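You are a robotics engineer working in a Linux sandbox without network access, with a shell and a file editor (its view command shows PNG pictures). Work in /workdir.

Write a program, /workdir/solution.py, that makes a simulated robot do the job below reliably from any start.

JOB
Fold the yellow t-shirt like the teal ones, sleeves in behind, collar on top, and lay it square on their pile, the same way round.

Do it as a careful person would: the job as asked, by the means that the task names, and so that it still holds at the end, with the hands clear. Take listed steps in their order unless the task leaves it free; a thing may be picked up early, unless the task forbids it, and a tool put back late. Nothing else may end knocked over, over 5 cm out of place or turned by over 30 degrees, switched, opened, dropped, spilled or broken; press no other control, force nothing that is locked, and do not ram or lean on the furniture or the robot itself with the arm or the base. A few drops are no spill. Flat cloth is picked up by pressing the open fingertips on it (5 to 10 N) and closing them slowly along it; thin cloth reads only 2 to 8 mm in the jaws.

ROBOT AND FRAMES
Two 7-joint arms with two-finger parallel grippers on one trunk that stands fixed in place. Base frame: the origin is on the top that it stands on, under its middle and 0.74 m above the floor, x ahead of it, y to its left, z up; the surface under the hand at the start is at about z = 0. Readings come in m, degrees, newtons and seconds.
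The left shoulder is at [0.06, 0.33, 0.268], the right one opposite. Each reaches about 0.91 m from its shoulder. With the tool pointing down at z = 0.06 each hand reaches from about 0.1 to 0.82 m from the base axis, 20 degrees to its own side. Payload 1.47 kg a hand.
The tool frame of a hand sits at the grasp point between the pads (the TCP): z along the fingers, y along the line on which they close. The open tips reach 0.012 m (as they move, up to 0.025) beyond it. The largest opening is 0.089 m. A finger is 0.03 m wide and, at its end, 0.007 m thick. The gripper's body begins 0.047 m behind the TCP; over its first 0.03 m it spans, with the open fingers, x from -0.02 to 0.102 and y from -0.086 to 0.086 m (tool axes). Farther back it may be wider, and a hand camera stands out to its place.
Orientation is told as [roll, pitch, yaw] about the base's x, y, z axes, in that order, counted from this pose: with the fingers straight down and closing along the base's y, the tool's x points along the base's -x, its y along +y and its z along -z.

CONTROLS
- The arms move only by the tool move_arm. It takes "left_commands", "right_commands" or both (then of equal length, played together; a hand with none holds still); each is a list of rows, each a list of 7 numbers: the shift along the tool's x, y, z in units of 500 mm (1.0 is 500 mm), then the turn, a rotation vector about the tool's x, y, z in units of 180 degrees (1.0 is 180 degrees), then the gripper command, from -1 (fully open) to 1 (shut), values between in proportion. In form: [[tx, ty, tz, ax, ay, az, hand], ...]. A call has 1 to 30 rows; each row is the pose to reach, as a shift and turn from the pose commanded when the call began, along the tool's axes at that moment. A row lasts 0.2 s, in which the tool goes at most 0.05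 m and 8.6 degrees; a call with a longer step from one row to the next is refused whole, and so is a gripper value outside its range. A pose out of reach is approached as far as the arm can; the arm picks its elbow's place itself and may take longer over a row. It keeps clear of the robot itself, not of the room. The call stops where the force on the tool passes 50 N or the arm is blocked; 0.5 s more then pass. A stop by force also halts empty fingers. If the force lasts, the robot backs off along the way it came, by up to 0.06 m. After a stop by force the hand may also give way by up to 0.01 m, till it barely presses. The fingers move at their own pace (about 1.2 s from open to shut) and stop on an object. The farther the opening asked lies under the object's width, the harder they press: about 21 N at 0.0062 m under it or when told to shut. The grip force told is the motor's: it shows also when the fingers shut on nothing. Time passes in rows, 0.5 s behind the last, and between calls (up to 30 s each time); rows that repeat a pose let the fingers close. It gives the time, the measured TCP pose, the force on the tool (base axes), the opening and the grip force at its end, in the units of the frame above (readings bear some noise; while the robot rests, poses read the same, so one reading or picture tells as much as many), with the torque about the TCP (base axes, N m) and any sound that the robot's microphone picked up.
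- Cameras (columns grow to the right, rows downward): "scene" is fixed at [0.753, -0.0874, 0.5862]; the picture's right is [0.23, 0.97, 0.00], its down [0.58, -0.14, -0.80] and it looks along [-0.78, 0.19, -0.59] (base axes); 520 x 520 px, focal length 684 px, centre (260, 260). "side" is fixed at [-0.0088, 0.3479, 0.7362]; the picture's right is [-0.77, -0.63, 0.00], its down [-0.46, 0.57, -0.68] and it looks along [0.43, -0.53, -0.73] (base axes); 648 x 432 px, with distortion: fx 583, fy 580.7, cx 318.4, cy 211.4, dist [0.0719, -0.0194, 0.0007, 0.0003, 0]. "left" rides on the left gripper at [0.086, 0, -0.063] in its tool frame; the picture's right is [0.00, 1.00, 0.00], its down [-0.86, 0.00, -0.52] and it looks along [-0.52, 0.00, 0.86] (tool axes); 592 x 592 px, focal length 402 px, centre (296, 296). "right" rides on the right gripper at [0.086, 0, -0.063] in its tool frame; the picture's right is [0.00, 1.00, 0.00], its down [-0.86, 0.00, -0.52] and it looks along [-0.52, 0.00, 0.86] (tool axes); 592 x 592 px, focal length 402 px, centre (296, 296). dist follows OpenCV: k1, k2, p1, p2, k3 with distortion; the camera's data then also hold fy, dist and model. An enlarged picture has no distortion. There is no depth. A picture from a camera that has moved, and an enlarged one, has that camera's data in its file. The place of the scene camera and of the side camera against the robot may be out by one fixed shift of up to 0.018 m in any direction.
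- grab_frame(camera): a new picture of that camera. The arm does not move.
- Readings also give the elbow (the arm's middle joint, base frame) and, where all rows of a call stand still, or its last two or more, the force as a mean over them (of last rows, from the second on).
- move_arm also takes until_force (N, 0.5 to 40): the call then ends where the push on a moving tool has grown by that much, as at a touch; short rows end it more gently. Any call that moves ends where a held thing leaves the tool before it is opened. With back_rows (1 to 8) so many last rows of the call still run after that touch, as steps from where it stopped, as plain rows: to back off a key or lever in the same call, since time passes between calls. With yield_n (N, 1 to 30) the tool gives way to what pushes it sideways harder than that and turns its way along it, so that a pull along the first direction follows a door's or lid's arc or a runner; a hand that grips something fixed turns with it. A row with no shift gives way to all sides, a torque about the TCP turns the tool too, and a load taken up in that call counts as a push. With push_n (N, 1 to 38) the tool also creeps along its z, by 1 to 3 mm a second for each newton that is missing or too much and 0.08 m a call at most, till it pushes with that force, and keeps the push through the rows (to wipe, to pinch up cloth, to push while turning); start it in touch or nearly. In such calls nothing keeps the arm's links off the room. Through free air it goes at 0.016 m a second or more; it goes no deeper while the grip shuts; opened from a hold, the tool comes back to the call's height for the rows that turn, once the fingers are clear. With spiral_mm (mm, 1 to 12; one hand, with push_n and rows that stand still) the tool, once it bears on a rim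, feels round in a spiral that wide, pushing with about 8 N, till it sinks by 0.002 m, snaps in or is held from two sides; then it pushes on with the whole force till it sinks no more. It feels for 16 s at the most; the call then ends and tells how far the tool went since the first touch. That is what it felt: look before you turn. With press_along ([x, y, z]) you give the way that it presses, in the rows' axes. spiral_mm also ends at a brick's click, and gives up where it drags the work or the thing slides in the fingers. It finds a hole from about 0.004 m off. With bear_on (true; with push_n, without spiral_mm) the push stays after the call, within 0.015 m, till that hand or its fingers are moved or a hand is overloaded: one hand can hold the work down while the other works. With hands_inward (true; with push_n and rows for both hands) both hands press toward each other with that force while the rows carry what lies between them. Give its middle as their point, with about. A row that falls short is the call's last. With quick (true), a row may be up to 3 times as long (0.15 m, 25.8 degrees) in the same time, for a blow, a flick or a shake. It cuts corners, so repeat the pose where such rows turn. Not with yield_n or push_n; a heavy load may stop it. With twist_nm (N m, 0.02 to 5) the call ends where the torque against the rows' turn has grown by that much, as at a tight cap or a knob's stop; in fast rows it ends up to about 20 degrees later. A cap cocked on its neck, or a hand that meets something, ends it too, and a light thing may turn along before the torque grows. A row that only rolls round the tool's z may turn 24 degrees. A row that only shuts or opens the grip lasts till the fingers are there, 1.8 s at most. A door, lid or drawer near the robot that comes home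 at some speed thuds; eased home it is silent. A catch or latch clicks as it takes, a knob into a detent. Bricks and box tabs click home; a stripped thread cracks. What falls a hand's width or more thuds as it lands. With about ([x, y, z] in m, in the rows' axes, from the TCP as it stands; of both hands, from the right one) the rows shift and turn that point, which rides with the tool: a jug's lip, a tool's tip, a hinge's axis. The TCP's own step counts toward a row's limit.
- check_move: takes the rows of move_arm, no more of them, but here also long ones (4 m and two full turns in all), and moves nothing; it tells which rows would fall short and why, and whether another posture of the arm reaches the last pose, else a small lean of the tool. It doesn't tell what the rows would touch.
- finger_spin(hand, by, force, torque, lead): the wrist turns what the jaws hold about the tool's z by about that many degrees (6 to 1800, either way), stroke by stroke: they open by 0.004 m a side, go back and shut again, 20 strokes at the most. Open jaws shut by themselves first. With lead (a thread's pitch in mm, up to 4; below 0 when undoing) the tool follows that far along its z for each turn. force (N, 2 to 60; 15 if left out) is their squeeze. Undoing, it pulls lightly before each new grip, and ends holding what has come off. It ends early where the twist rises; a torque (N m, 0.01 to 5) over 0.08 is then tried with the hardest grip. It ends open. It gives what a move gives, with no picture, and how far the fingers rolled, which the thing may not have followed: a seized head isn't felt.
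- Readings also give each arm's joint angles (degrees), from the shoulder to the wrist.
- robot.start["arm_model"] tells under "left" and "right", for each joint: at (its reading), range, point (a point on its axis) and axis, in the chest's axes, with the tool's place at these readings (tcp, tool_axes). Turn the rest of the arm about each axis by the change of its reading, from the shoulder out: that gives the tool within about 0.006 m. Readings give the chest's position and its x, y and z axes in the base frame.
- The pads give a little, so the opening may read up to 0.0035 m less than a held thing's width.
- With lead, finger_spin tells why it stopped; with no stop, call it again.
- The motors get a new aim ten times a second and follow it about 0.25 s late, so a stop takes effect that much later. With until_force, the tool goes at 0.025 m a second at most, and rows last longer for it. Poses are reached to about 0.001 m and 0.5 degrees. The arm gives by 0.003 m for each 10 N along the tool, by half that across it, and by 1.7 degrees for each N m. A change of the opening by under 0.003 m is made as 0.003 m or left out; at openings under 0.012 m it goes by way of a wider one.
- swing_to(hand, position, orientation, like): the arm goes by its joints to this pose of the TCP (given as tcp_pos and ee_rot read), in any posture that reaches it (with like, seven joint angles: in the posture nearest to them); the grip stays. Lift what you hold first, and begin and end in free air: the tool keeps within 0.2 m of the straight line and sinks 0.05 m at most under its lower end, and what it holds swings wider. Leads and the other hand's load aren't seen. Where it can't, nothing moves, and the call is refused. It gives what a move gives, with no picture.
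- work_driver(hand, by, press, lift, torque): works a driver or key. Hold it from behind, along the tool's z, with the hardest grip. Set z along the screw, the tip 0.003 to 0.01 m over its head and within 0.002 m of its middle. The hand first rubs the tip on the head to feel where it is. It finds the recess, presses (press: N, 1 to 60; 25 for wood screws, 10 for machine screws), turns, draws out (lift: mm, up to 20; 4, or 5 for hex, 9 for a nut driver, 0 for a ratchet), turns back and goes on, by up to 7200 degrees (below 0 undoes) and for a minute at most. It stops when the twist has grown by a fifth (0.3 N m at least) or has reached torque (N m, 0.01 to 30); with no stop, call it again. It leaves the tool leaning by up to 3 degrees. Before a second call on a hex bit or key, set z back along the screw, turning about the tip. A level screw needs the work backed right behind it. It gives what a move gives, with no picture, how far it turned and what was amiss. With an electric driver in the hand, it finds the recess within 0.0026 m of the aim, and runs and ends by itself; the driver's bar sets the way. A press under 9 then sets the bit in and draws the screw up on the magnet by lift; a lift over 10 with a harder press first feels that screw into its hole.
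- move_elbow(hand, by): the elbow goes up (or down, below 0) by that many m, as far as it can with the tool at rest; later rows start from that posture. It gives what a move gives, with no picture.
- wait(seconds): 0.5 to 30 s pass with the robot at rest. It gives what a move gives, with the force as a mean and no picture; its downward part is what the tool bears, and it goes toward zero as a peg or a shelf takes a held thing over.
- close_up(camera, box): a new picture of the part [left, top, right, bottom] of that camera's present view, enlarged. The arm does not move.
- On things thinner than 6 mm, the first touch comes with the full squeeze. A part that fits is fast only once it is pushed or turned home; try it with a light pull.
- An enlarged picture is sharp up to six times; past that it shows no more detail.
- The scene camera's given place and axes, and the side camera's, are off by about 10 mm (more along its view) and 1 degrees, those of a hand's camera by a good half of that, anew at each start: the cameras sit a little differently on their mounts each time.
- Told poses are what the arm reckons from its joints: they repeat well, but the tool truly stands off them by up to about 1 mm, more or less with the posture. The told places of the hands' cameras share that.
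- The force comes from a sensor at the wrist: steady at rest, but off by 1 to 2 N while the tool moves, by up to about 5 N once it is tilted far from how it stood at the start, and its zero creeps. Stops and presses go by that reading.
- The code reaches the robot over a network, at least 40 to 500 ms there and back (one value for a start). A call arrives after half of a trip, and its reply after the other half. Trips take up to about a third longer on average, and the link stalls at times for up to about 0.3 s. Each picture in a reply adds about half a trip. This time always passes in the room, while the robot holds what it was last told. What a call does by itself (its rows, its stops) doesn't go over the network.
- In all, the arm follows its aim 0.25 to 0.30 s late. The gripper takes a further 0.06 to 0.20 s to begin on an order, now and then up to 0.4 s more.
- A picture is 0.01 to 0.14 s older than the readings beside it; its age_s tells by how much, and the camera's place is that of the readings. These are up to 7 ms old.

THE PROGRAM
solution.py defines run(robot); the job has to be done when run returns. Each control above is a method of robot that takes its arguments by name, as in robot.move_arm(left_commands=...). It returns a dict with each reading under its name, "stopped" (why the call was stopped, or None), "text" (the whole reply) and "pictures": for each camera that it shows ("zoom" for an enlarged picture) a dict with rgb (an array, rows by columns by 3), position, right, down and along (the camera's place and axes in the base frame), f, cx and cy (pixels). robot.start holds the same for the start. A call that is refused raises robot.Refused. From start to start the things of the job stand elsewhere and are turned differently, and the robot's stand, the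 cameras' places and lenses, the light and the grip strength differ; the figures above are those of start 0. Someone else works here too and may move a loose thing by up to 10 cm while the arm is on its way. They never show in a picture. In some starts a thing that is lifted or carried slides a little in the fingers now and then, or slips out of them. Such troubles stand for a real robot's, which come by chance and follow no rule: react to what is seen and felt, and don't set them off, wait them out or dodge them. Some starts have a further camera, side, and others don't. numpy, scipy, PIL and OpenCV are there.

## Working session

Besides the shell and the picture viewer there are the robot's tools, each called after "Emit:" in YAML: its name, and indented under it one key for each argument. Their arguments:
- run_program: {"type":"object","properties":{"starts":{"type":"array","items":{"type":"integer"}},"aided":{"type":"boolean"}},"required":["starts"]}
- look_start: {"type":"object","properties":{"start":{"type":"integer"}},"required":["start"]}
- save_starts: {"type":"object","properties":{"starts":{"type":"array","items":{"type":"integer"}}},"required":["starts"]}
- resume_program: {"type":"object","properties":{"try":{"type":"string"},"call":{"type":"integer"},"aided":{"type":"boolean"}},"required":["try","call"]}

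Start 0 reads:
t: 0.0
left_tcp_pos: [0.3481, 0.1798, 0.3428]
left_ee_rot: [-0.2, -0.1, 0.1]
left_ft_force: [0.0, 0.0, 0.0]
left_ft_torque: [0.0, 0.0, 0.0]
left_opening: 0.0888
left_grip_force: 0.1
left_joint angles: [52.0, -31.9, -17.9, 125.7, -9.3, 84.8, -142.4]
left_elbow: [0.0041, 0.4279, 0.5433]
right_tcp_pos: [0.3622, -0.1475, 0.3098]
right_ee_rot: [-0.1, 0.1, -0.1]
right_ft_force: [0.0, 0.0, 0.0]
right_ft_torque: [0.0, 0.0, 0.0]
right_opening: 0.0888
right_grip_force: 0.1
right_joint angles: [56.0, -26.3, -20.0, 127.0, -8.9, 78.2, -140.1]
right_elbow: [0.0269, -0.411, 0.553]
chest position: [-0.0001, -0.0001, 0.2678]
chest axes: [[1.0, 0.0, 0.0], [0.0, 1.0, 0.0], [0.0, 0.0, 1.0]]
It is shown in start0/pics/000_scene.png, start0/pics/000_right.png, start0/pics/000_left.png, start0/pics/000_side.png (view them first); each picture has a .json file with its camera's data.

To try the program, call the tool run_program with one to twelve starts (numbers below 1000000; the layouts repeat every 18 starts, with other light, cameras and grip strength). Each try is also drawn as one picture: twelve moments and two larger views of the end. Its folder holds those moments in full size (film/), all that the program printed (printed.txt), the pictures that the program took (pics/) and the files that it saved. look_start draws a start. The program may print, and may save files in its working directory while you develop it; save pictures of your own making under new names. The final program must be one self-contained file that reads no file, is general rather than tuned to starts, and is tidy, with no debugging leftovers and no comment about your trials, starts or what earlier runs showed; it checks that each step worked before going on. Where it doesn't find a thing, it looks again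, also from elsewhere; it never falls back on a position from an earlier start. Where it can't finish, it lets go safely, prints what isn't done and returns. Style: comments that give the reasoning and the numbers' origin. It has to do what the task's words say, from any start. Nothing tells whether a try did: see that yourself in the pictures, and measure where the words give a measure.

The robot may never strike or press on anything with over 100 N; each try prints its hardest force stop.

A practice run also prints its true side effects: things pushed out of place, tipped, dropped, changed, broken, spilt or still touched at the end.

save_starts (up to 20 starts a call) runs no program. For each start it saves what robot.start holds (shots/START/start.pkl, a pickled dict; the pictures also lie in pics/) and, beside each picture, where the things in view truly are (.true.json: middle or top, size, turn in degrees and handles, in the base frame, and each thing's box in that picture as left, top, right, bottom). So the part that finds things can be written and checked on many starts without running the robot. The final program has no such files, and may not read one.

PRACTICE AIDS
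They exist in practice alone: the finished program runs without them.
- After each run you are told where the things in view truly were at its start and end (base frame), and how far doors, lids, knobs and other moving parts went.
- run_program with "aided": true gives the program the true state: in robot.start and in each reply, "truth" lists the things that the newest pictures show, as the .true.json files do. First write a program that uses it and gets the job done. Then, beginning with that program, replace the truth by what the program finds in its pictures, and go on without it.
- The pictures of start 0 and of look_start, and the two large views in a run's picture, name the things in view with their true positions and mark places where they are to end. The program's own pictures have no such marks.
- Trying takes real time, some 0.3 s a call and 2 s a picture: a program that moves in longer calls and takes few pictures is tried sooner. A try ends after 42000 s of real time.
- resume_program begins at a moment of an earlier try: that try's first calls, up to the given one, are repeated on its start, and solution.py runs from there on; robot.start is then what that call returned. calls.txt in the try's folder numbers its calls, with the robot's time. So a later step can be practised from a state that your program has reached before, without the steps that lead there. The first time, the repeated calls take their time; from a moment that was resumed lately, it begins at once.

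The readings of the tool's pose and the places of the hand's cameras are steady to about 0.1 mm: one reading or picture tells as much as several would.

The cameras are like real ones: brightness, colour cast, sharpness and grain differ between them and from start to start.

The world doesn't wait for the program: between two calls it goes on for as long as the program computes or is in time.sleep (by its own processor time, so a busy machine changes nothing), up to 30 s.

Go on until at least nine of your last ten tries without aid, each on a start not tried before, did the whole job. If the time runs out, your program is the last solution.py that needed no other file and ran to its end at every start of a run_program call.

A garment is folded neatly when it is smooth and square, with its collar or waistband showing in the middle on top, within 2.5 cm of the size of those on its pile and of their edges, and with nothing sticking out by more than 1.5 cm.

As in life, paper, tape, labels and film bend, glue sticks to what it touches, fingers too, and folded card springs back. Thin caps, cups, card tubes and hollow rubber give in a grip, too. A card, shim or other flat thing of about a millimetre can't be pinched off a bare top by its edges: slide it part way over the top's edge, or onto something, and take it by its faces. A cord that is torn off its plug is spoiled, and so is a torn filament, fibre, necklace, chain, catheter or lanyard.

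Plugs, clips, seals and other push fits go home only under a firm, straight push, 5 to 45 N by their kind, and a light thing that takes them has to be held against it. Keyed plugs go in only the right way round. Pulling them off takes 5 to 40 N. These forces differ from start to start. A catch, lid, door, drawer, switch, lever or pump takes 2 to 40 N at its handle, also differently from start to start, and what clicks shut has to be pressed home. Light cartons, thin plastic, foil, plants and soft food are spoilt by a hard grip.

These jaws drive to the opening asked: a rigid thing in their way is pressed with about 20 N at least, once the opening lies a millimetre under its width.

```bash
cd /workdir; ls -laR . | head -50; nproc; free -g; python3 -c "import numpy, scipy, cv2, PIL; print(numpy.__version__, scipy.__version__, cv2.__version__, PIL.__version__)"; cat start0/pics/*.json
```

```text
.:
total 16
drwxr-xr-x  4 agent agent 4096 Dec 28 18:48 .
drwxr-xr-x 22 root  root  4096 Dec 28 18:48 ..
drwxr-xr-x  2 agent agent 4096 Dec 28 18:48 pics
drwxr-xr-x  3 agent agent 4096 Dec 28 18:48 start0

./pics:
total 8
drwxr-xr-x 2 agent agent 4096 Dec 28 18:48 .
drwxr-xr-x 4 agent agent 4096 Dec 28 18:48 ..

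./start0:
total 12
drwxr-xr-x 3 agent agent 4096 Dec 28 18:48 .
drwxr-xr-x 4 agent agent 4096 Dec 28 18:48 ..
drwxr-xr-x 2 agent agent 4096 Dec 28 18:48 pics

./start0/pics:
total 1812
drwxr-xr-x 2 agent agent   4096 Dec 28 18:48 .
drwxr-xr-x 3 agent agent   4096 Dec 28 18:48 ..
-rw-r--r-- 1 agent agent    197 Jan  1  1970 000_left.json
-rw-r--r-- 1 agent agent 524245 Jan  1  1970 000_left.png
-rw-r--r-- 1 agent agent    196 Jan  1  1970 000_right.json
-rw-r--r-- 1 agent agent 505254 Jan  1  1970 000_right.png
-rw-r--r-- 1 agent agent    196 Jan  1  1970 000_scene.json
-rw-r--r-- 1 agent agent 415872 Jan  1  1970 000_scene.png
-rw-r--r-- 1 agent agent    277 Jan  1  1970 000_side.json
-rw-r--r-- 1 agent agent 380462 Jan  1  1970 000_side.png
2
               total        used        free      shared  buff/cache   available
Mem:               3           0           3           0           0           3
Swap:              0           0           0
2.3.5 1.16.1 4.12.0 12.3.0
{"position": [0.2626, 0.1793, 0.4056], "right": [-0.0024, 1.0, -0.0033], "down": [0.8547, 0.0038, 0.5191], "along": [0.5191, -0.0015, -0.8547], "f": 402.3, "cx": 296.0, "cy": 296.0, "age_s": 0.096}{"position": [0.2754, -0.1471, 0.3727], "right": [0.0003, 1.0, -0.0023], "down": [0.8562, 0.001, 0.5167], "along": [0.5167, -0.0022, -0.8562], "f": 402.3, "cx": 296.0, "cy": 296.0, "age_s": 0.116}{"position": [0.753, -0.0874, 0.5862], "right": [0.2334, 0.9724, 0.0], "down": [0.577, -0.1385, -0.8049], "along": [-0.7827, 0.1879, -0.5934], "f": 684.3, "cx": 260.0, "cy": 260.0, "age_s": 0.102}{"position": [-0.0088, 0.3479, 0.7362], "right": [-0.7731, -0.6342, 0.0], "down": [-0.4641, 0.5658, -0.6816], "along": [0.4323, -0.5269, -0.7318], "f": 583.0, "cx": 318.4, "cy": 211.4, "fy": 580.7, "dist": [0.0719, -0.0194,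 0.0007, 0.0003, 0], "model": "radial", "age_s": 0.12}
```

View /workdir/start0/pics/000_scene.png

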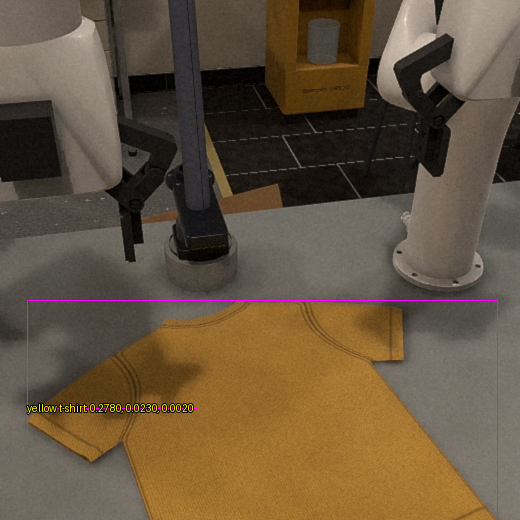

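View /workdir/start0/pics/000_side.png

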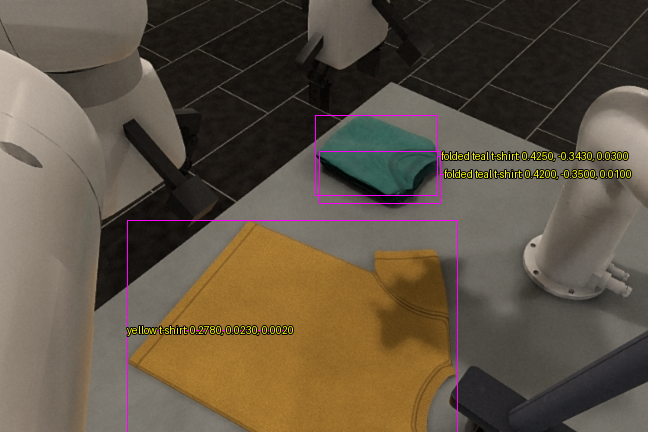

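View /workdir/start0/pics/000_left.png

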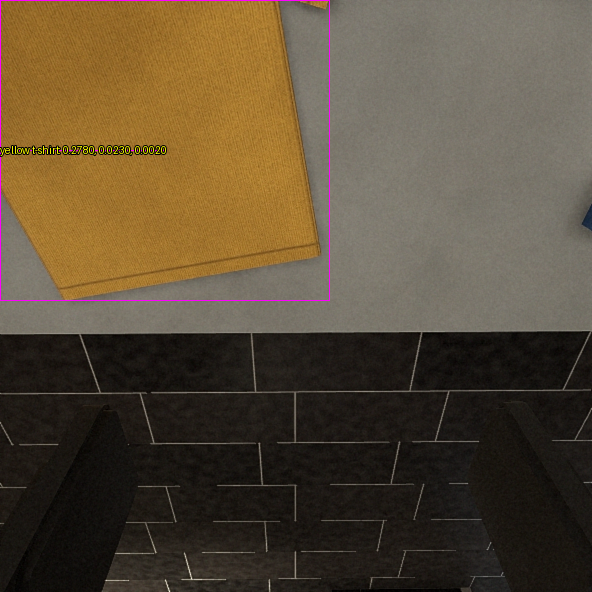

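View /workdir/start0/pics/000_right.png

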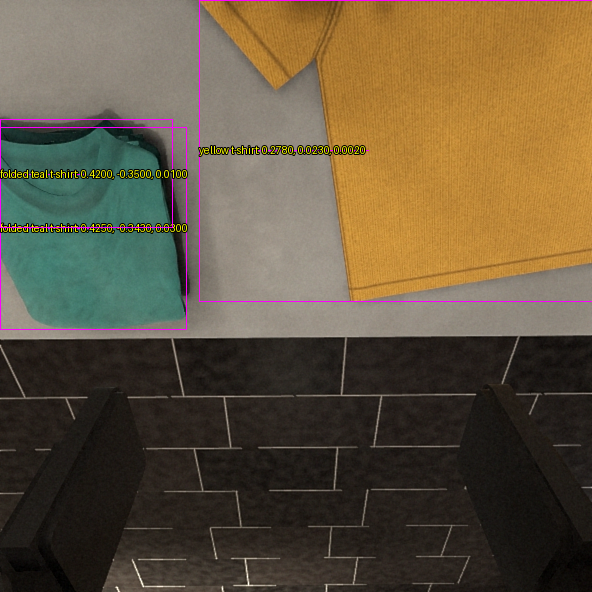

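Emit:
save_starts:
  starts: [0,1,2,3,4,5,6,7,8,9,10,11,12,13,14,15,16,17]

```text
shots/0: start.pkl, pics/000_scene.true.json, pics/000_right.true.json, pics/000_left.true.json, pics/000_side.true.json
shots/1: start.pkl, pics/000_scene.true.json, pics/000_right.true.json, pics/000_left.true.json, pics/000_side.true.json
shots/2: start.pkl, pics/000_scene.true.json, pics/000_right.true.json, pics/000_left.true.json, pics/000_side.true.json
shots/3: start.pkl, pics/000_scene.true.json, pics/000_right.true.json, pics/000_left.true.json, pics/000_side.true.json
shots/4: start.pkl, pics/000_scene.true.json, pics/000_right.true.json, pics/000_left.true.json, pics/000_side.true.json
shots/5: start.pkl, pics/000_scene.true.json, pics/000_right.true.json, pics/000_left.true.json, pics/000_side.true.json
shots/6: start.pkl, pics/000_scene.true.json, pics/000_right.true.json, pics/000_left.true.json, pics/000_side.true.json
shots/7: start.pkl, pics/000_scene.true.json, pics/000_right.true.json, pics/000_left.true.json, pics/000_side.true.json
shots/8: start.pkl, pics/000_scene.true.json, pics/000_right.true.json, pics/000_left.true.json, pics/000_side.true.json
shots/9: start.pkl, pics/000_scene.true.json, pics/000_right.true.json, pics/000_left.true.json, pics/000_side.true.json
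shots/10: start.pkl, pics/000_scene.true.json, pics/000_right.true.json, pics/000_left.true.json, pics/000_side.true.json
shots/11: start.pkl, pics/000_scene.true.json, pics/000_right.true.json, pics/000_left.true.json, pics/000_side.true.json
shots/12: start.pkl, pics/000_scene.true.json, pics/000_right.true.json, pics/000_left.true.json, pics/000_side.true.json
shots/13: start.pkl, pics/000_scene.true.json, pics/000_right.true.json, pics/000_left.true.json, pics/000_side.true.json
shots/14: start.pkl, pics/000_scene.true.json, pics/000_right.true.json, pics/000_left.true.json, pics/000_side.true.json
shots/15: start.pkl, pics/000_scene.true.json, pics/000_right.true.json, pics/000_left.true.json, pics/000_side.true.json
shots/16: start.pkl, pics/000_scene.true.json, pics/000_right.true.json, pics/000_left.true.json, pics/000_side.true.json
shots/17: start.pkl, pics/000_scene.true.json, pics/000_right.true.json, pics/000_left.true.json, pics/000_side.true.json
```

```bash
cd /workdir; ls shots/0 shots/0/pics; cat shots/0/pics/000_side.true.json; echo; python3 -c "
import pickle
d=pickle.load(open('shots/0/start.pkl','rb'))
for k,v in d.items():
    if k=='pictures':
        for c,p in v.items(): print(c,{a:(b if a!='rgb' else b.shape) for a,b in p.items()})
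    else: print(k,repr(v))
"
```

```text
shots/0:
pics
start.pkl

shots/0/pics:
000_left.json
000_left.png
000_left.true.json
000_right.json
000_right.png
000_right.true.json
000_scene.json
000_scene.png
000_scene.true.json
000_side.json
000_side.png
000_side.true.json
{"time_s": 0.0, "things": [{"name": "yellow t-shirt", "centre": [0.278, 0.023, 0.002], "corners": [[0.507, -0.087, 0.003], [0.452, 0.209, 0.002], [0.137, 0.231, 0.003], [0.221, -0.222, 0.003]], "top_z": 0.009, "own_corners": [[0.452, 0.209, 0.002], [0.507, -0.087, 0.003], [0.221, -0.222, 0.003], [0.137, 0.231, 0.003]], "lies_open": 1.0, "neck": [0.101, -0.01, 0.002], "box": [127, 220, 457, 435]}, {"name": "folded teal t-shirt", "centre": [0.425, -0.343, 0.03], "size": [0.18, 0.199, 0.02], "yaw": 94.0, "tilt": 0, "foot_top_z": [0.02, 0.041], "box": [315, 115, 437, 195]}, {"name": "folded teal t-shirt", "centre": [0.42, -0.35, 0.01], "size": [0.18, 0.199, 0.02], "yaw": 91.0, "tilt": 0, "foot_top_z": [-0.002, 0.022], "box": [319, 151, 440, 203]}]}
stopped None
text 't: 0.0\nleft_tcp_pos: [0.3481, 0.1798, 0.3428]\nleft_ee_rot: [-0.2, -0.1, 0.1]\nleft_ft_force: [0.0, 0.0, 0.0]\nleft_ft_torque: [0.0, 0.0, 0.0]\nleft_opening: 0.0888\nleft_grip_force: 0.1\nleft_joint angles: [52.0, -31.9, -17.9, 125.7, -9.3, 84.8, -142.4]\nleft_elbow: [0.0041, 0.4279, 0.5433]\nright_tcp_pos: [0.3622, -0.1475, 0.3098]\nright_ee_rot: [-0.1, 0.1, -0.1]\nright_ft_force: [0.0, 0.0, 0.0]\nright_ft_torque: [0.0, 0.0, 0.0]\nright_opening: 0.0888\nright_grip_force: 0.1\nright_joint angles: [56.0, -26.3, -20.0, 127.0, -8.9, 78.2, -140.1]\nright_elbow: [0.0269, -0.411, 0.553]\nchest position: [-0.0001, -0.0001, 0.2678]\nchest axes: [[1.0, 0.0, 0.0], [0.0, 1.0, 0.0], [0.0, 0.0, 1.0]]'
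t 0.0
left_tcp_pos [0.3481, 0.1798, 0.3428]
left_ee_rot [-0.2, -0.1, 0.1]
left_ft_force [0.0, 0.0, 0.0]
left_ft_torque [0.0, 0.0, 0.0]
left_opening 0.0888
left_grip_force 0.1
left_joint angles [52.0, -31.9, -17.9, 125.7, -9.3, 84.8, -142.4]
left_elbow [0.0041, 0.4279, 0.5433]
right_tcp_pos [0.3622, -0.1475, 0.3098]
right_ee_rot [-0.1, 0.1, -0.1]
right_ft_force [0.0, 0.0, 0.0]
right_ft_torque [0.0, 0.0, 0.0]
right_opening 0.0888
right_grip_force 0.1
right_joint angles [56.0, -26.3, -20.0, 127.0, -8.9, 78.2, -140.1]
right_elbow [0.0269, -0.411, 0.553]
chest position [-0.0001, -0.0001, 0.2678]
chest axes [[1.0, 0.0, 0.0], [0.0, 1.0, 0.0], [0.0, 0.0, 1.0]]
scene {'position': array([ 0.753 , -0.0874,  0.5862]), 'right': array([0.2334, 0.9724, 0.    ]), 'down': array([ 0.577 , -0.1385, -0.8049]), 'along': array([-0.7827,  0.1879, -0.5934]), 'f': 684.3, 'cx': 260.0, 'cy': 260.0, 'age_s': 0.102, 'rgb': (520, 520, 3)}
right {'position': array([ 0.2754, -0.1471,  0.3727]), 'right': array([ 3.0e-04,  1.0e+00, -2.3e-03]), 'down': array([0.8562, 0.001 , 0.5167]), 'along': array([ 0.5167, -0.0022, -0.8562]), 'f': 402.3, 'cx': 296.0, 'cy': 296.0, 'age_s': 0.116, 'rgb': (592, 592, 3)}
left {'position': array([0.2626, 0.1793, 0.4056]), 'right': array([-0.0024,  1.    , -0.0033]), 'down': array([0.8547, 0.0038, 0.5191]), 'along': array([ 0.5191, -0.0015, -0.8547]), 'f': 402.3, 'cx': 296.0, 'cy': 296.0, 'age_s': 0.096, 'rgb': (592, 592, 3)}
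side {'position': array([-0.0088,  0.3479,  0.7362]), 'right': array([-0.7731, -0.6342,  0.    ]), 'down': array([-0.4641,  0.5658, -0.6816]), 'along': array([ 0.4323, -0.5269, -0.7318]), 'f': 583.0, 'cx': 318.4, 'cy': 211.4, 'fy': 580.7, 'dist': array([ 0.0719, -0.0194,  0.0007,  0.0003,  0.    ]), 'model': 'radial', 'age_s': 0.12, 'rgb': (432, 648, 3)}
arm_model {'left': {'at': [52.02, -31.87, -17.93, 125.69, -9.3, 84.82, -142.44], 'range': [[-175.0, 175.0], [-116.0, 118.0], [-175.0, 175.0], [-3.0, 181.0], [-175.0, 175.0], [-95.0, 178.0], [-175.0, 175.0]], 'point': [[0.06, 0.33, 0.0], [0.06, 0.33, 0.0], [-0.0352, 0.4519, 0.2489], [0.0036, 0.4284, 0.2752], [0.2874, 0.2268, 0.3215], [0.2874, 0.2268, 0.3215], [0.3479, 0.1803, 0.2247]], 'axis': [[0.0, 0.0, -1.0], [0.7882, 0.6154, 0.0], [0.3249, -0.4161, -0.8493], [0.589, 0.7916, -0.1626], [-0.7905, 0.6061, 0.0875], [0.6083, 0.7937, -0.0015], [-0.0013, 0.0029, 1.0]], 'slides': [False, False, False, False, False, False, False], 'tcp': [0.348, 0.1799, 0.0749], 'tool_axes': [[-1.0, -0.0016, -0.0013], [-0.0016, 1.0, -0.0029], [0.0013, -0.0029, -1.0]]}, 'right': {'at': [55.99, -26.32, -19.96, 127.0, -8.91, 78.22, -140.13], 'range': [[-175.0, 175.0], [-116.0, 118.0], [-175.0, 175.0], [-3.0, 181.0], [-175.0, 175.0], [-95.0, 178.0], [-175.0, 175.0]], 'point': [[0.06, -0.33, 0.0], [0.06, -0.33, 0.0], [-0.0127, -0.4377, 0.2627], [0.0269, -0.4111, 0.2845], [0.3042, -0.1956, 0.2887], [0.3042, -0.1956, 0.2887], [0.3624, -0.1471, 0.1915]], 'axis': [[0.0, 0.0, 1.0], [-0.829, 0.5593, 0.0], [-0.248, -0.3676, 0.8963], [-0.608, 0.7794, 0.1514], [0.7516, 0.6265, -0.2066], [-0.6403, 0.7681, -0.0002], [-0.0018, -0.0018, -1.0]], 'slides': [False, False, False, False, False, False, False], 'tcp': [0.3621, -0.1474, 0.0417], 'tool_axes': [[-1.0, 0.001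, 0.0018], [0.001, 1.0, -0.0018], [-0.0018, -0.0018, -1.0]]}}
```

```bash
cd /workdir; python3 -c "
import json,glob,pickle
for s in range(18):
    seen={}
    for f in glob.glob(f'shots/{s}/pics/*.true.json'):
        j=json.load(open(f))
        L=j if isinstance(j,list) else j.get('things',j)
        for t in L:
            t=dict(t); t.pop('box',None); t.pop('box_px',None)
            seen[json.dumps(t)]=1
    d=pickle.load(open(f'shots/{s}/start.pkl','rb'))
    print(s, d['left_tcp_pos'], d['right_tcp_pos'], list(d['pictures']))
    for k in sorted(seen): print('   ',k)
"
```

```text
0 [0.3481, 0.1798, 0.3428] [0.3622, -0.1475, 0.3098] ['scene', 'right', 'left', 'side']
    {"name": "folded teal t-shirt", "centre": [0.42, -0.35, 0.01], "size": [0.18, 0.199, 0.02], "yaw": 91.0, "tilt": 0, "foot_top_z": [-0.002, 0.022]}
    {"name": "folded teal t-shirt", "centre": [0.425, -0.343, 0.03], "size": [0.18, 0.199, 0.02], "yaw": 94.0, "tilt": 0, "foot_top_z": [0.02, 0.041]}
    {"name": "yellow t-shirt", "centre": [0.278, 0.023, 0.002], "corners": [[0.507, -0.087, 0.003], [0.452, 0.209, 0.002], [0.137, 0.231, 0.003], [0.221, -0.222, 0.003]], "top_z": 0.009, "own_corners": [[0.452, 0.209, 0.002], [0.507, -0.087, 0.003], [0.221, -0.222, 0.003], [0.137, 0.231, 0.003]], "lies_open": 1.0, "neck": [0.101, -0.01, 0.002]}
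1 [0.4083, 0.2187, 0.2785] [0.3701, -0.1295, 0.3279] ['scene', 'right', 'left', 'side']
    {"name": "folded teal t-shirt", "centre": [0.42, -0.423, 0.01], "size": [0.18, 0.199, 0.02], "yaw": 73.0, "tilt": 0, "foot_top_z": [-0.002, 0.022]}
    {"name": "folded teal t-shirt", "centre": [0.424, -0.419, 0.03], "size": [0.18, 0.199, 0.02], "yaw": 76.0, "tilt": 0, "foot_top_z": [0.02, 0.041]}
    {"name": "yellow t-shirt", "centre": [0.351, 0.04, 0.002], "corners": [[0.581, -0.068, 0.003], [0.523, 0.227, 0.002], [0.208, 0.246, 0.003], [0.296, -0.205, 0.003]], "top_z": 0.008, "own_corners": [[0.523, 0.227, 0.002], [0.581, -0.068, 0.003], [0.296, -0.205, 0.003], [0.208, 0.246, 0.003]], "lies_open": 1.0, "neck": [0.175, 0.005, 0.002]}
2 [0.3897, 0.0413, 0.325] [0.3729, -0.2742, 0.3219] ['scene', 'right', 'left', 'side']
    {"name": "folded teal t-shirt", "centre": [0.362, -0.463, 0.03], "size": [0.18, 0.199, 0.02], "yaw": 120.0, "tilt": 0, "foot_top_z": [0.02, 0.041]}
    {"name": "folded teal t-shirt", "centre": [0.362, -0.47, 0.01], "size": [0.18, 0.199, 0.02], "yaw": 118.0, "tilt": 0, "foot_top_z": [-0.002, 0.022]}
    {"name": "yellow t-shirt", "centre": [0.293, -0.067, 0.002], "corners": [[0.522, -0.177, 0.003], [0.467, 0.119, 0.002], [0.152, 0.141, 0.003], [0.236, -0.312, 0.003]], "top_z": 0.008, "own_corners": [[0.467, 0.119, 0.002], [0.522, -0.177, 0.003], [0.236, -0.312, 0.003], [0.152, 0.141, 0.003]], "lies_open": 1.0, "neck": [0.116, -0.1, 0.002]}
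3 [0.425, 0.1847, 0.2979] [0.4376, -0.1508, 0.2923] ['scene', 'right', 'left', 'side']
    {"name": "folded teal t-shirt", "centre": [0.386, -0.34, 0.01], "size": [0.18, 0.199, 0.02], "yaw": 83.0, "tilt": 0, "foot_top_z": [-0.002, 0.022]}
    {"name": "folded teal t-shirt", "centre": [0.391, -0.335, 0.03], "size": [0.18, 0.199, 0.02], "yaw": 85.0, "tilt": 0, "foot_top_z": [0.02, 0.041]}
    {"name": "yellow t-shirt", "centre": [0.27, 0.044, 0.002], "corners": [[0.489, -0.085, 0.003], [0.459, 0.215, 0.002], [0.146, 0.263, 0.003], [0.193, -0.195, 0.003]], "top_z": 0.008, "own_corners": [[0.459, 0.215, 0.002], [0.489, -0.085, 0.003], [0.193, -0.195, 0.003], [0.146, 0.263, 0.003]], "lies_open": 1.0, "neck": [0.091, 0.026, 0.002]}
4 [0.3872, 0.0565, 0.2954] [0.3674, -0.3759, 0.3295] ['scene', 'right', 'left', 'side']
    {"name": "folded teal t-shirt", "centre": [0.34, -0.478, 0.01], "size": [0.18, 0.199, 0.02], "yaw": 79.0, "tilt": 0, "foot_top_z": [-0.002, 0.022]}
    {"name": "folded teal t-shirt", "centre": [0.345, -0.474, 0.03], "size": [0.18, 0.199, 0.02], "yaw": 82.0, "tilt": 0, "foot_top_z": [0.02, 0.041]}
    {"name": "yellow t-shirt", "centre": [0.28, -0.043, 0.002], "corners": [[0.513, -0.145, 0.003], [0.447, 0.149, 0.002], [0.131, 0.159, 0.003], [0.232, -0.29, 0.003]], "top_z": 0.008, "own_corners": [[0.447, 0.149, 0.002], [0.513, -0.145, 0.003], [0.232, -0.29, 0.003], [0.131, 0.159, 0.003]], "lies_open": 1.0, "neck": [0.105, -0.083, 0.002]}
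5 [0.4401, 0.1443, 0.2746] [0.4244, -0.1847, 0.3119] ['scene', 'right', 'left', 'side']
    {"name": "folded teal t-shirt", "centre": [0.291, -0.373, 0.01], "size": [0.18, 0.199, 0.02], "yaw": 115.0, "tilt": 0, "foot_top_z": [-0.002, 0.022]}
    {"name": "folded teal t-shirt", "centre": [0.292, -0.365, 0.03], "size": [0.18, 0.199, 0.02], "yaw": 118.0, "tilt": 0, "foot_top_z": [0.02, 0.041]}
    {"name": "yellow t-shirt", "centre": [0.273, 0.026, 0.002], "corners": [[0.49, 0.16, 0.002], [0.191, 0.264, 0.003], [0.154, -0.195, 0.003], [0.465, -0.14, 0.003]], "top_z": 0.008, "own_corners": [[0.49, 0.16, 0.002], [0.465, -0.14, 0.003], [0.154, -0.195, 0.003], [0.191, 0.264, 0.003]], "lies_open": 1.0, "neck": [0.094, 0.041, 0.002]}
6 [0.3763, 0.1102, 0.3142] [0.3979, -0.2369, 0.2978] ['scene', 'right', 'left', 'side']
    {"name": "folded teal t-shirt", "centre": [0.277, -0.438, 0.01], "size": [0.18, 0.199, 0.02], "yaw": 91.0, "tilt": 0, "foot_top_z": [-0.002, 0.022]}
    {"name": "folded teal t-shirt", "centre": [0.283, -0.432, 0.03], "size": [0.18, 0.199, 0.02], "yaw": 93.0, "tilt": 0, "foot_top_z": [0.02, 0.041]}
    {"name": "yellow t-shirt", "centre": [0.317, 0.004, 0.002], "corners": [[0.528, -0.138, 0.003], [0.515, 0.163, 0.002], [0.206, 0.229, 0.003], [0.226, -0.231, 0.003]], "top_z": 0.008, "own_corners": [[0.515, 0.163, 0.002], [0.528, -0.138, 0.003], [0.226, -0.231, 0.003], [0.206, 0.229, 0.003]], "lies_open": 1.0, "neck": [0.137, -0.004, 0.002]}
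7 [0.428, 0.1759, 0.278] [0.4353, -0.1559, 0.2434] ['scene', 'right', 'left', 'side']
    {"name": "folded teal t-shirt", "centre": [0.373, -0.382, 0.01], "size": [0.18, 0.199, 0.02], "yaw": 107.0, "tilt": 0, "foot_top_z": [-0.002, 0.022]}
    {"name": "folded teal t-shirt", "centre": [0.376, -0.371, 0.03], "size": [0.18, 0.199, 0.02], "yaw": 109.0, "tilt": 0, "foot_top_z": [0.02, 0.041]}
    {"name": "yellow t-shirt", "centre": [0.373, 0.031, 0.002], "corners": [[0.585, -0.11, 0.003], [0.571, 0.191, 0.002], [0.261, 0.256, 0.003], [0.283, -0.204, 0.003]], "top_z": 0.008, "own_corners": [[0.571, 0.191, 0.002], [0.585, -0.11, 0.003], [0.283, -0.204, 0.003], [0.261, 0.256, 0.003]], "lies_open": 1.0, "neck": [0.193, 0.022, 0.002]}
8 [0.367, 0.1372, 0.3184] [0.4198, -0.1953, 0.3035] ['scene', 'right', 'left', 'side']
    {"name": "folded teal t-shirt", "centre": [0.433, -0.379, 0.01], "size": [0.18, 0.199, 0.02], "yaw": 96.0, "tilt": 0, "foot_top_z": [-0.002, 0.022]}
    {"name": "folded teal t-shirt", "centre": [0.438, -0.37, 0.03], "size": [0.18, 0.199, 0.02], "yaw": 99.0, "tilt": 0, "foot_top_z": [0.02, 0.041]}
    {"name": "yellow t-shirt", "centre": [0.34, 0.057, 0.002], "corners": [[0.552, 0.199, 0.002], [0.249, 0.292, 0.003], [0.229, -0.168, 0.003], [0.538, -0.102, 0.003]], "top_z": 0.008, "own_corners": [[0.552, 0.199, 0.002], [0.538, -0.102, 0.003], [0.229, -0.168, 0.003], [0.249, 0.292, 0.003]], "lies_open": 1.0, "neck": [0.16, 0.065, 0.002]}
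9 [0.3599, 0.1545, 0.3232] [0.4269, -0.1785, 0.2601] ['scene', 'right', 'left', 'side']
    {"name": "folded teal t-shirt", "centre": [0.271, -0.395, 0.01], "size": [0.18, 0.199, 0.02], "yaw": 77.0, "tilt": 0, "foot_top_z": [-0.002, 0.022]}
    {"name": "folded teal t-shirt", "centre": [0.276, -0.391, 0.03], "size": [0.18, 0.199, 0.02], "yaw": 80.0, "tilt": 0, "foot_top_z": [0.02, 0.041]}
    {"name": "yellow t-shirt", "centre": [0.285, 0.018, 0.002], "corners": [[0.498, -0.122, 0.003], [0.482, 0.179, 0.002], [0.172, 0.242, 0.003], [0.196, -0.217, 0.003]], "top_z": 0.008, "own_corners": [[0.482, 0.179, 0.002], [0.498, -0.122, 0.003], [0.196, -0.217, 0.003], [0.172, 0.242, 0.003]], "lies_open": 1.0, "neck": [0.105, 0.008, 0.002]}
10 [0.3814, 0.0915, 0.3179] [0.4629, -0.3431, 0.2472] ['scene', 'right', 'left', 'side']
    {"name": "folded teal t-shirt", "centre": [0.268, -0.438, 0.01], "size": [0.18, 0.199, 0.02], "yaw": 57.0, "tilt": 0, "foot_top_z": [-0.002, 0.022]}
    {"name": "folded teal t-shirt", "centre": [0.269, -0.433, 0.03], "size": [0.18, 0.199, 0.02], "yaw": 59.0, "tilt": 0, "foot_top_z": [0.02, 0.041]}
    {"name": "yellow t-shirt", "centre": [0.288, -0.018, 0.002], "corners": [[0.527, -0.107, 0.002], [0.444, 0.183, 0.002], [0.128, 0.175, 0.003], [0.254, -0.267, 0.003]], "top_z": 0.008, "own_corners": [[0.444, 0.183, 0.002], [0.527, -0.107, 0.002], [0.254, -0.267, 0.003], [0.128, 0.175, 0.003]], "lies_open": 1.0, "neck": [0.115, -0.068, 0.002]}
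11 [0.4369, 0.1516, 0.2748] [0.3542, -0.1656, 0.3214] ['scene', 'right', 'left', 'side']
    {"name": "folded teal t-shirt", "centre": [0.33, -0.363, 0.01], "size": [0.18, 0.199, 0.02], "yaw": 104.0, "tilt": 0, "foot_top_z": [-0.002, 0.022]}
    {"name": "folded teal t-shirt", "centre": [0.333, -0.353, 0.03], "size": [0.18, 0.199, 0.02], "yaw": 107.0, "tilt": 0, "foot_top_z": [0.02, 0.041]}
    {"name": "yellow t-shirt", "centre": [0.284, 0.055, 0.002], "corners": [[0.509, -0.063, 0.003], [0.465, 0.234, 0.002], [0.15, 0.268, 0.003], [0.218, -0.187, 0.003]], "top_z": 0.008, "own_corners": [[0.465, 0.234, 0.002], [0.509, -0.063, 0.003], [0.218, -0.187, 0.003], [0.15, 0.268, 0.003]], "lies_open": 1.0, "neck": [0.106, 0.029, 0.002]}
12 [0.3509, 0.1744, 0.3298] [0.4203, -0.1938, 0.2589] ['scene', 'right', 'left', 'side']
    {"name": "folded teal t-shirt", "centre": [0.37, -0.372, 0.01], "size": [0.18, 0.199, 0.02], "yaw": 84.0, "tilt": 0, "foot_top_z": [-0.002, 0.022]}
    {"name": "folded teal t-shirt", "centre": [0.375, -0.368, 0.03], "size": [0.18, 0.199, 0.02], "yaw": 86.0, "tilt": 0, "foot_top_z": [0.02, 0.041]}
    {"name": "yellow t-shirt", "centre": [0.255, 0.052, 0.002], "corners": [[0.492, 0.146, 0.002], [0.216, 0.3, 0.003], [0.099, -0.145, 0.003], [0.416, -0.145, 0.003]], "top_z": 0.008, "own_corners": [[0.492, 0.146, 0.002], [0.416, -0.145, 0.003], [0.099, -0.145, 0.003], [0.216, 0.3, 0.003]], "lies_open": 1.0, "neck": [0.081, 0.098, 0.002]}
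13 [0.4546, 0.2279, 0.2899] [0.4345, -0.1594, 0.2676] ['scene', 'right', 'left', 'side']
    {"name": "folded teal t-shirt", "centre": [0.323, -0.376, 0.01], "size": [0.18, 0.199, 0.02], "yaw": 64.0, "tilt": 0, "foot_top_z": [-0.002, 0.022]}
    {"name": "folded teal t-shirt", "centre": [0.326, -0.374, 0.03], "size": [0.18, 0.199, 0.02], "yaw": 67.0, "tilt": 0, "foot_top_z": [0.02, 0.041]}
    {"name": "shelf pin box", "centre": [0.39, 0.505, 0.009], "size": [0.062, 0.04, 0.018], "yaw": 174.0, "tilt": 0, "foot_top_z": [0.0, 0.018]}
    {"name": "yellow t-shirt", "centre": [0.255, 0.021, 0.002], "corners": [[0.491, -0.075, 0.003], [0.417, 0.217, 0.002], [0.101, 0.219, 0.003], [0.213, -0.227, 0.003]], "top_z": 0.008, "own_corners": [[0.417, 0.217, 0.002], [0.491, -0.075, 0.003], [0.213, -0.227, 0.003], [0.101, 0.219, 0.003]], "lies_open": 1.0, "neck": [0.081, -0.023, 0.002]}
14 [0.3477, 0.1801, 0.3387] [0.4197, -0.1953, 0.2781] ['scene', 'right', 'left', 'side']
    {"name": "folded teal t-shirt", "centre": [0.378, -0.367, 0.01], "size": [0.18, 0.199, 0.02], "yaw": 93.0, "tilt": 0, "foot_top_z": [-0.002, 0.022]}
    {"name": "folded teal t-shirt", "centre": [0.383, -0.359, 0.03], "size": [0.18, 0.199, 0.02], "yaw": 96.0, "tilt": 0, "foot_top_z": [0.02, 0.041]}
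    {"name": "yellow t-shirt", "centre": [0.276, 0.04, 0.002], "corners": [[0.478, -0.115, 0.003], [0.485, 0.186, 0.002], [0.18, 0.273, 0.003], [0.17, -0.188, 0.003]], "top_z": 0.008, "own_corners": [[0.485, 0.186, 0.002], [0.478, -0.115, 0.003], [0.17, -0.188, 0.003], [0.18, 0.273, 0.003]], "lies_open": 1.0, "neck": [0.096, 0.044, 0.002]}
15 [0.4356, 0.1569, 0.2418] [0.4087, -0.2175, 0.2923] ['scene', 'right', 'left', 'side']
    {"name": "folded teal t-shirt", "centre": [0.397, -0.423, 0.01], "size": [0.18, 0.199, 0.02], "yaw": 72.0, "tilt": 0, "foot_top_z": [-0.002, 0.022]}
    {"name": "folded teal t-shirt", "centre": [0.401, -0.42, 0.03], "size": [0.18, 0.199, 0.02], "yaw": 75.0, "tilt": 0, "foot_top_z": [0.02, 0.041]}
    {"name": "shelf pin box", "centre": [0.39, 0.505, 0.009], "size": [0.062, 0.04, 0.018], "yaw": 174.0, "tilt": 0, "foot_top_z": [0.0, 0.018]}
    {"name": "yellow t-shirt", "centre": [0.293, 0.046, 0.002], "corners": [[0.524, -0.061, 0.003], [0.465, 0.234, 0.002], [0.149, 0.252, 0.003], [0.24, -0.2, 0.003]], "top_z": 0.008, "own_corners": [[0.465, 0.234, 0.002], [0.524, -0.061, 0.003], [0.24, -0.2, 0.003], [0.149, 0.252, 0.003]], "lies_open": 1.0, "neck": [0.117, 0.01, 0.002]}
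16 [0.435, 0.1589, 0.2382] [0.3504, -0.1751, 0.3423] ['scene', 'right', 'left', 'side']
    {"name": "folded teal t-shirt", "centre": [0.401, -0.396, 0.01], "size": [0.18, 0.199, 0.02], "yaw": 56.0, "tilt": 0, "foot_top_z": [-0.002, 0.022]}
    {"name": "folded teal t-shirt", "centre": [0.403, -0.391, 0.03], "size": [0.18, 0.199, 0.02], "yaw": 59.0, "tilt": 0, "foot_top_z": [0.02, 0.041]}
    {"name": "shelf pin box", "centre": [0.44, 0.505, 0.009], "size": [0.062, 0.04, 0.018], "yaw": 174.0, "tilt": 0, "foot_top_z": [0.0, 0.018]}
    {"name": "yellow t-shirt", "centre": [0.322, 0.045, 0.002], "corners": [[0.544, -0.08, 0.002], [0.508, 0.219, 0.002], [0.195, 0.262, 0.003], [0.249, -0.195, 0.003]], "top_z": 0.008, "own_corners": [[0.508, 0.219, 0.002], [0.544, -0.08, 0.002], [0.249, -0.195, 0.003], [0.195, 0.262, 0.003]], "lies_open": 1.0, "neck": [0.143, 0.024, 0.002]}
17 [0.4149, 0.2058, 0.2949] [0.5104, -0.0998, 0.2658] ['scene', 'right', 'left', 'side']
    {"name": "folded teal t-shirt", "centre": [0.439, -0.362, 0.01], "size": [0.18, 0.199, 0.02], "yaw": 98.0, "tilt": 0, "foot_top_z": [-0.002, 0.022]}
    {"name": "folded teal t-shirt", "centre": [0.443, -0.353, 0.03], "size": [0.18, 0.199, 0.02], "yaw": 101.0, "tilt": 0, "foot_top_z": [0.02, 0.041]}
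    {"name": "yellow t-shirt", "centre": [0.301, 0.096, 0.002], "corners": [[0.531, 0.205, 0.002], [0.246, 0.341, 0.003], [0.158, -0.111, 0.003], [0.474, -0.091, 0.003]], "top_z": 0.008, "own_corners": [[0.531, 0.205, 0.002], [0.474, -0.091, 0.003], [0.158, -0.111, 0.003], [0.246, 0.341, 0.003]], "lies_open": 1.0, "neck": [0.125, 0.13, 0.002]}
```

```bash
cd /workdir; mkdir -p view; cat > montage.py <<'E'
import pickle,numpy as np,cv2,sys
def mont(starts,out):
    rows=[]
    for s in starts:
        d=pickle.load(open(f'shots/{s}/start.pkl','rb'))
        ims=[]
        for c in ['scene','side','left','right']:
            if c in d['pictures']:
                im=d['pictures'][c]['rgb']
                h=320; w=int(im.shape[1]*h/im.shape[0]); im=cv2.resize(im,(w,h),interpolation=cv2.INTER_AREA)
            else: im=np.zeros((320,480,3),np.uint8)
            ims.append(im)
        r=np.hstack(ims); r=np.ascontiguousarray(r); cv2.putText(r,str(s),(5,25),0,1,(255,0,0),2)
        rows.append(r)
    W=max(r.shape[1] for r in rows)
    rows=[np.pad(r,((0,0),(0,W-r.shape[1]),(0,0))) for r in rows]
    cv2.imwrite(out,np.vstack(rows)[:,:,::-1])
mont(range(1,6),'view/m1.png');mont(range(6,12),'view/m2.png');mont(range(12,18),'view/m3.png')
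E
python3 montage.py
```

```text
(no output)
```

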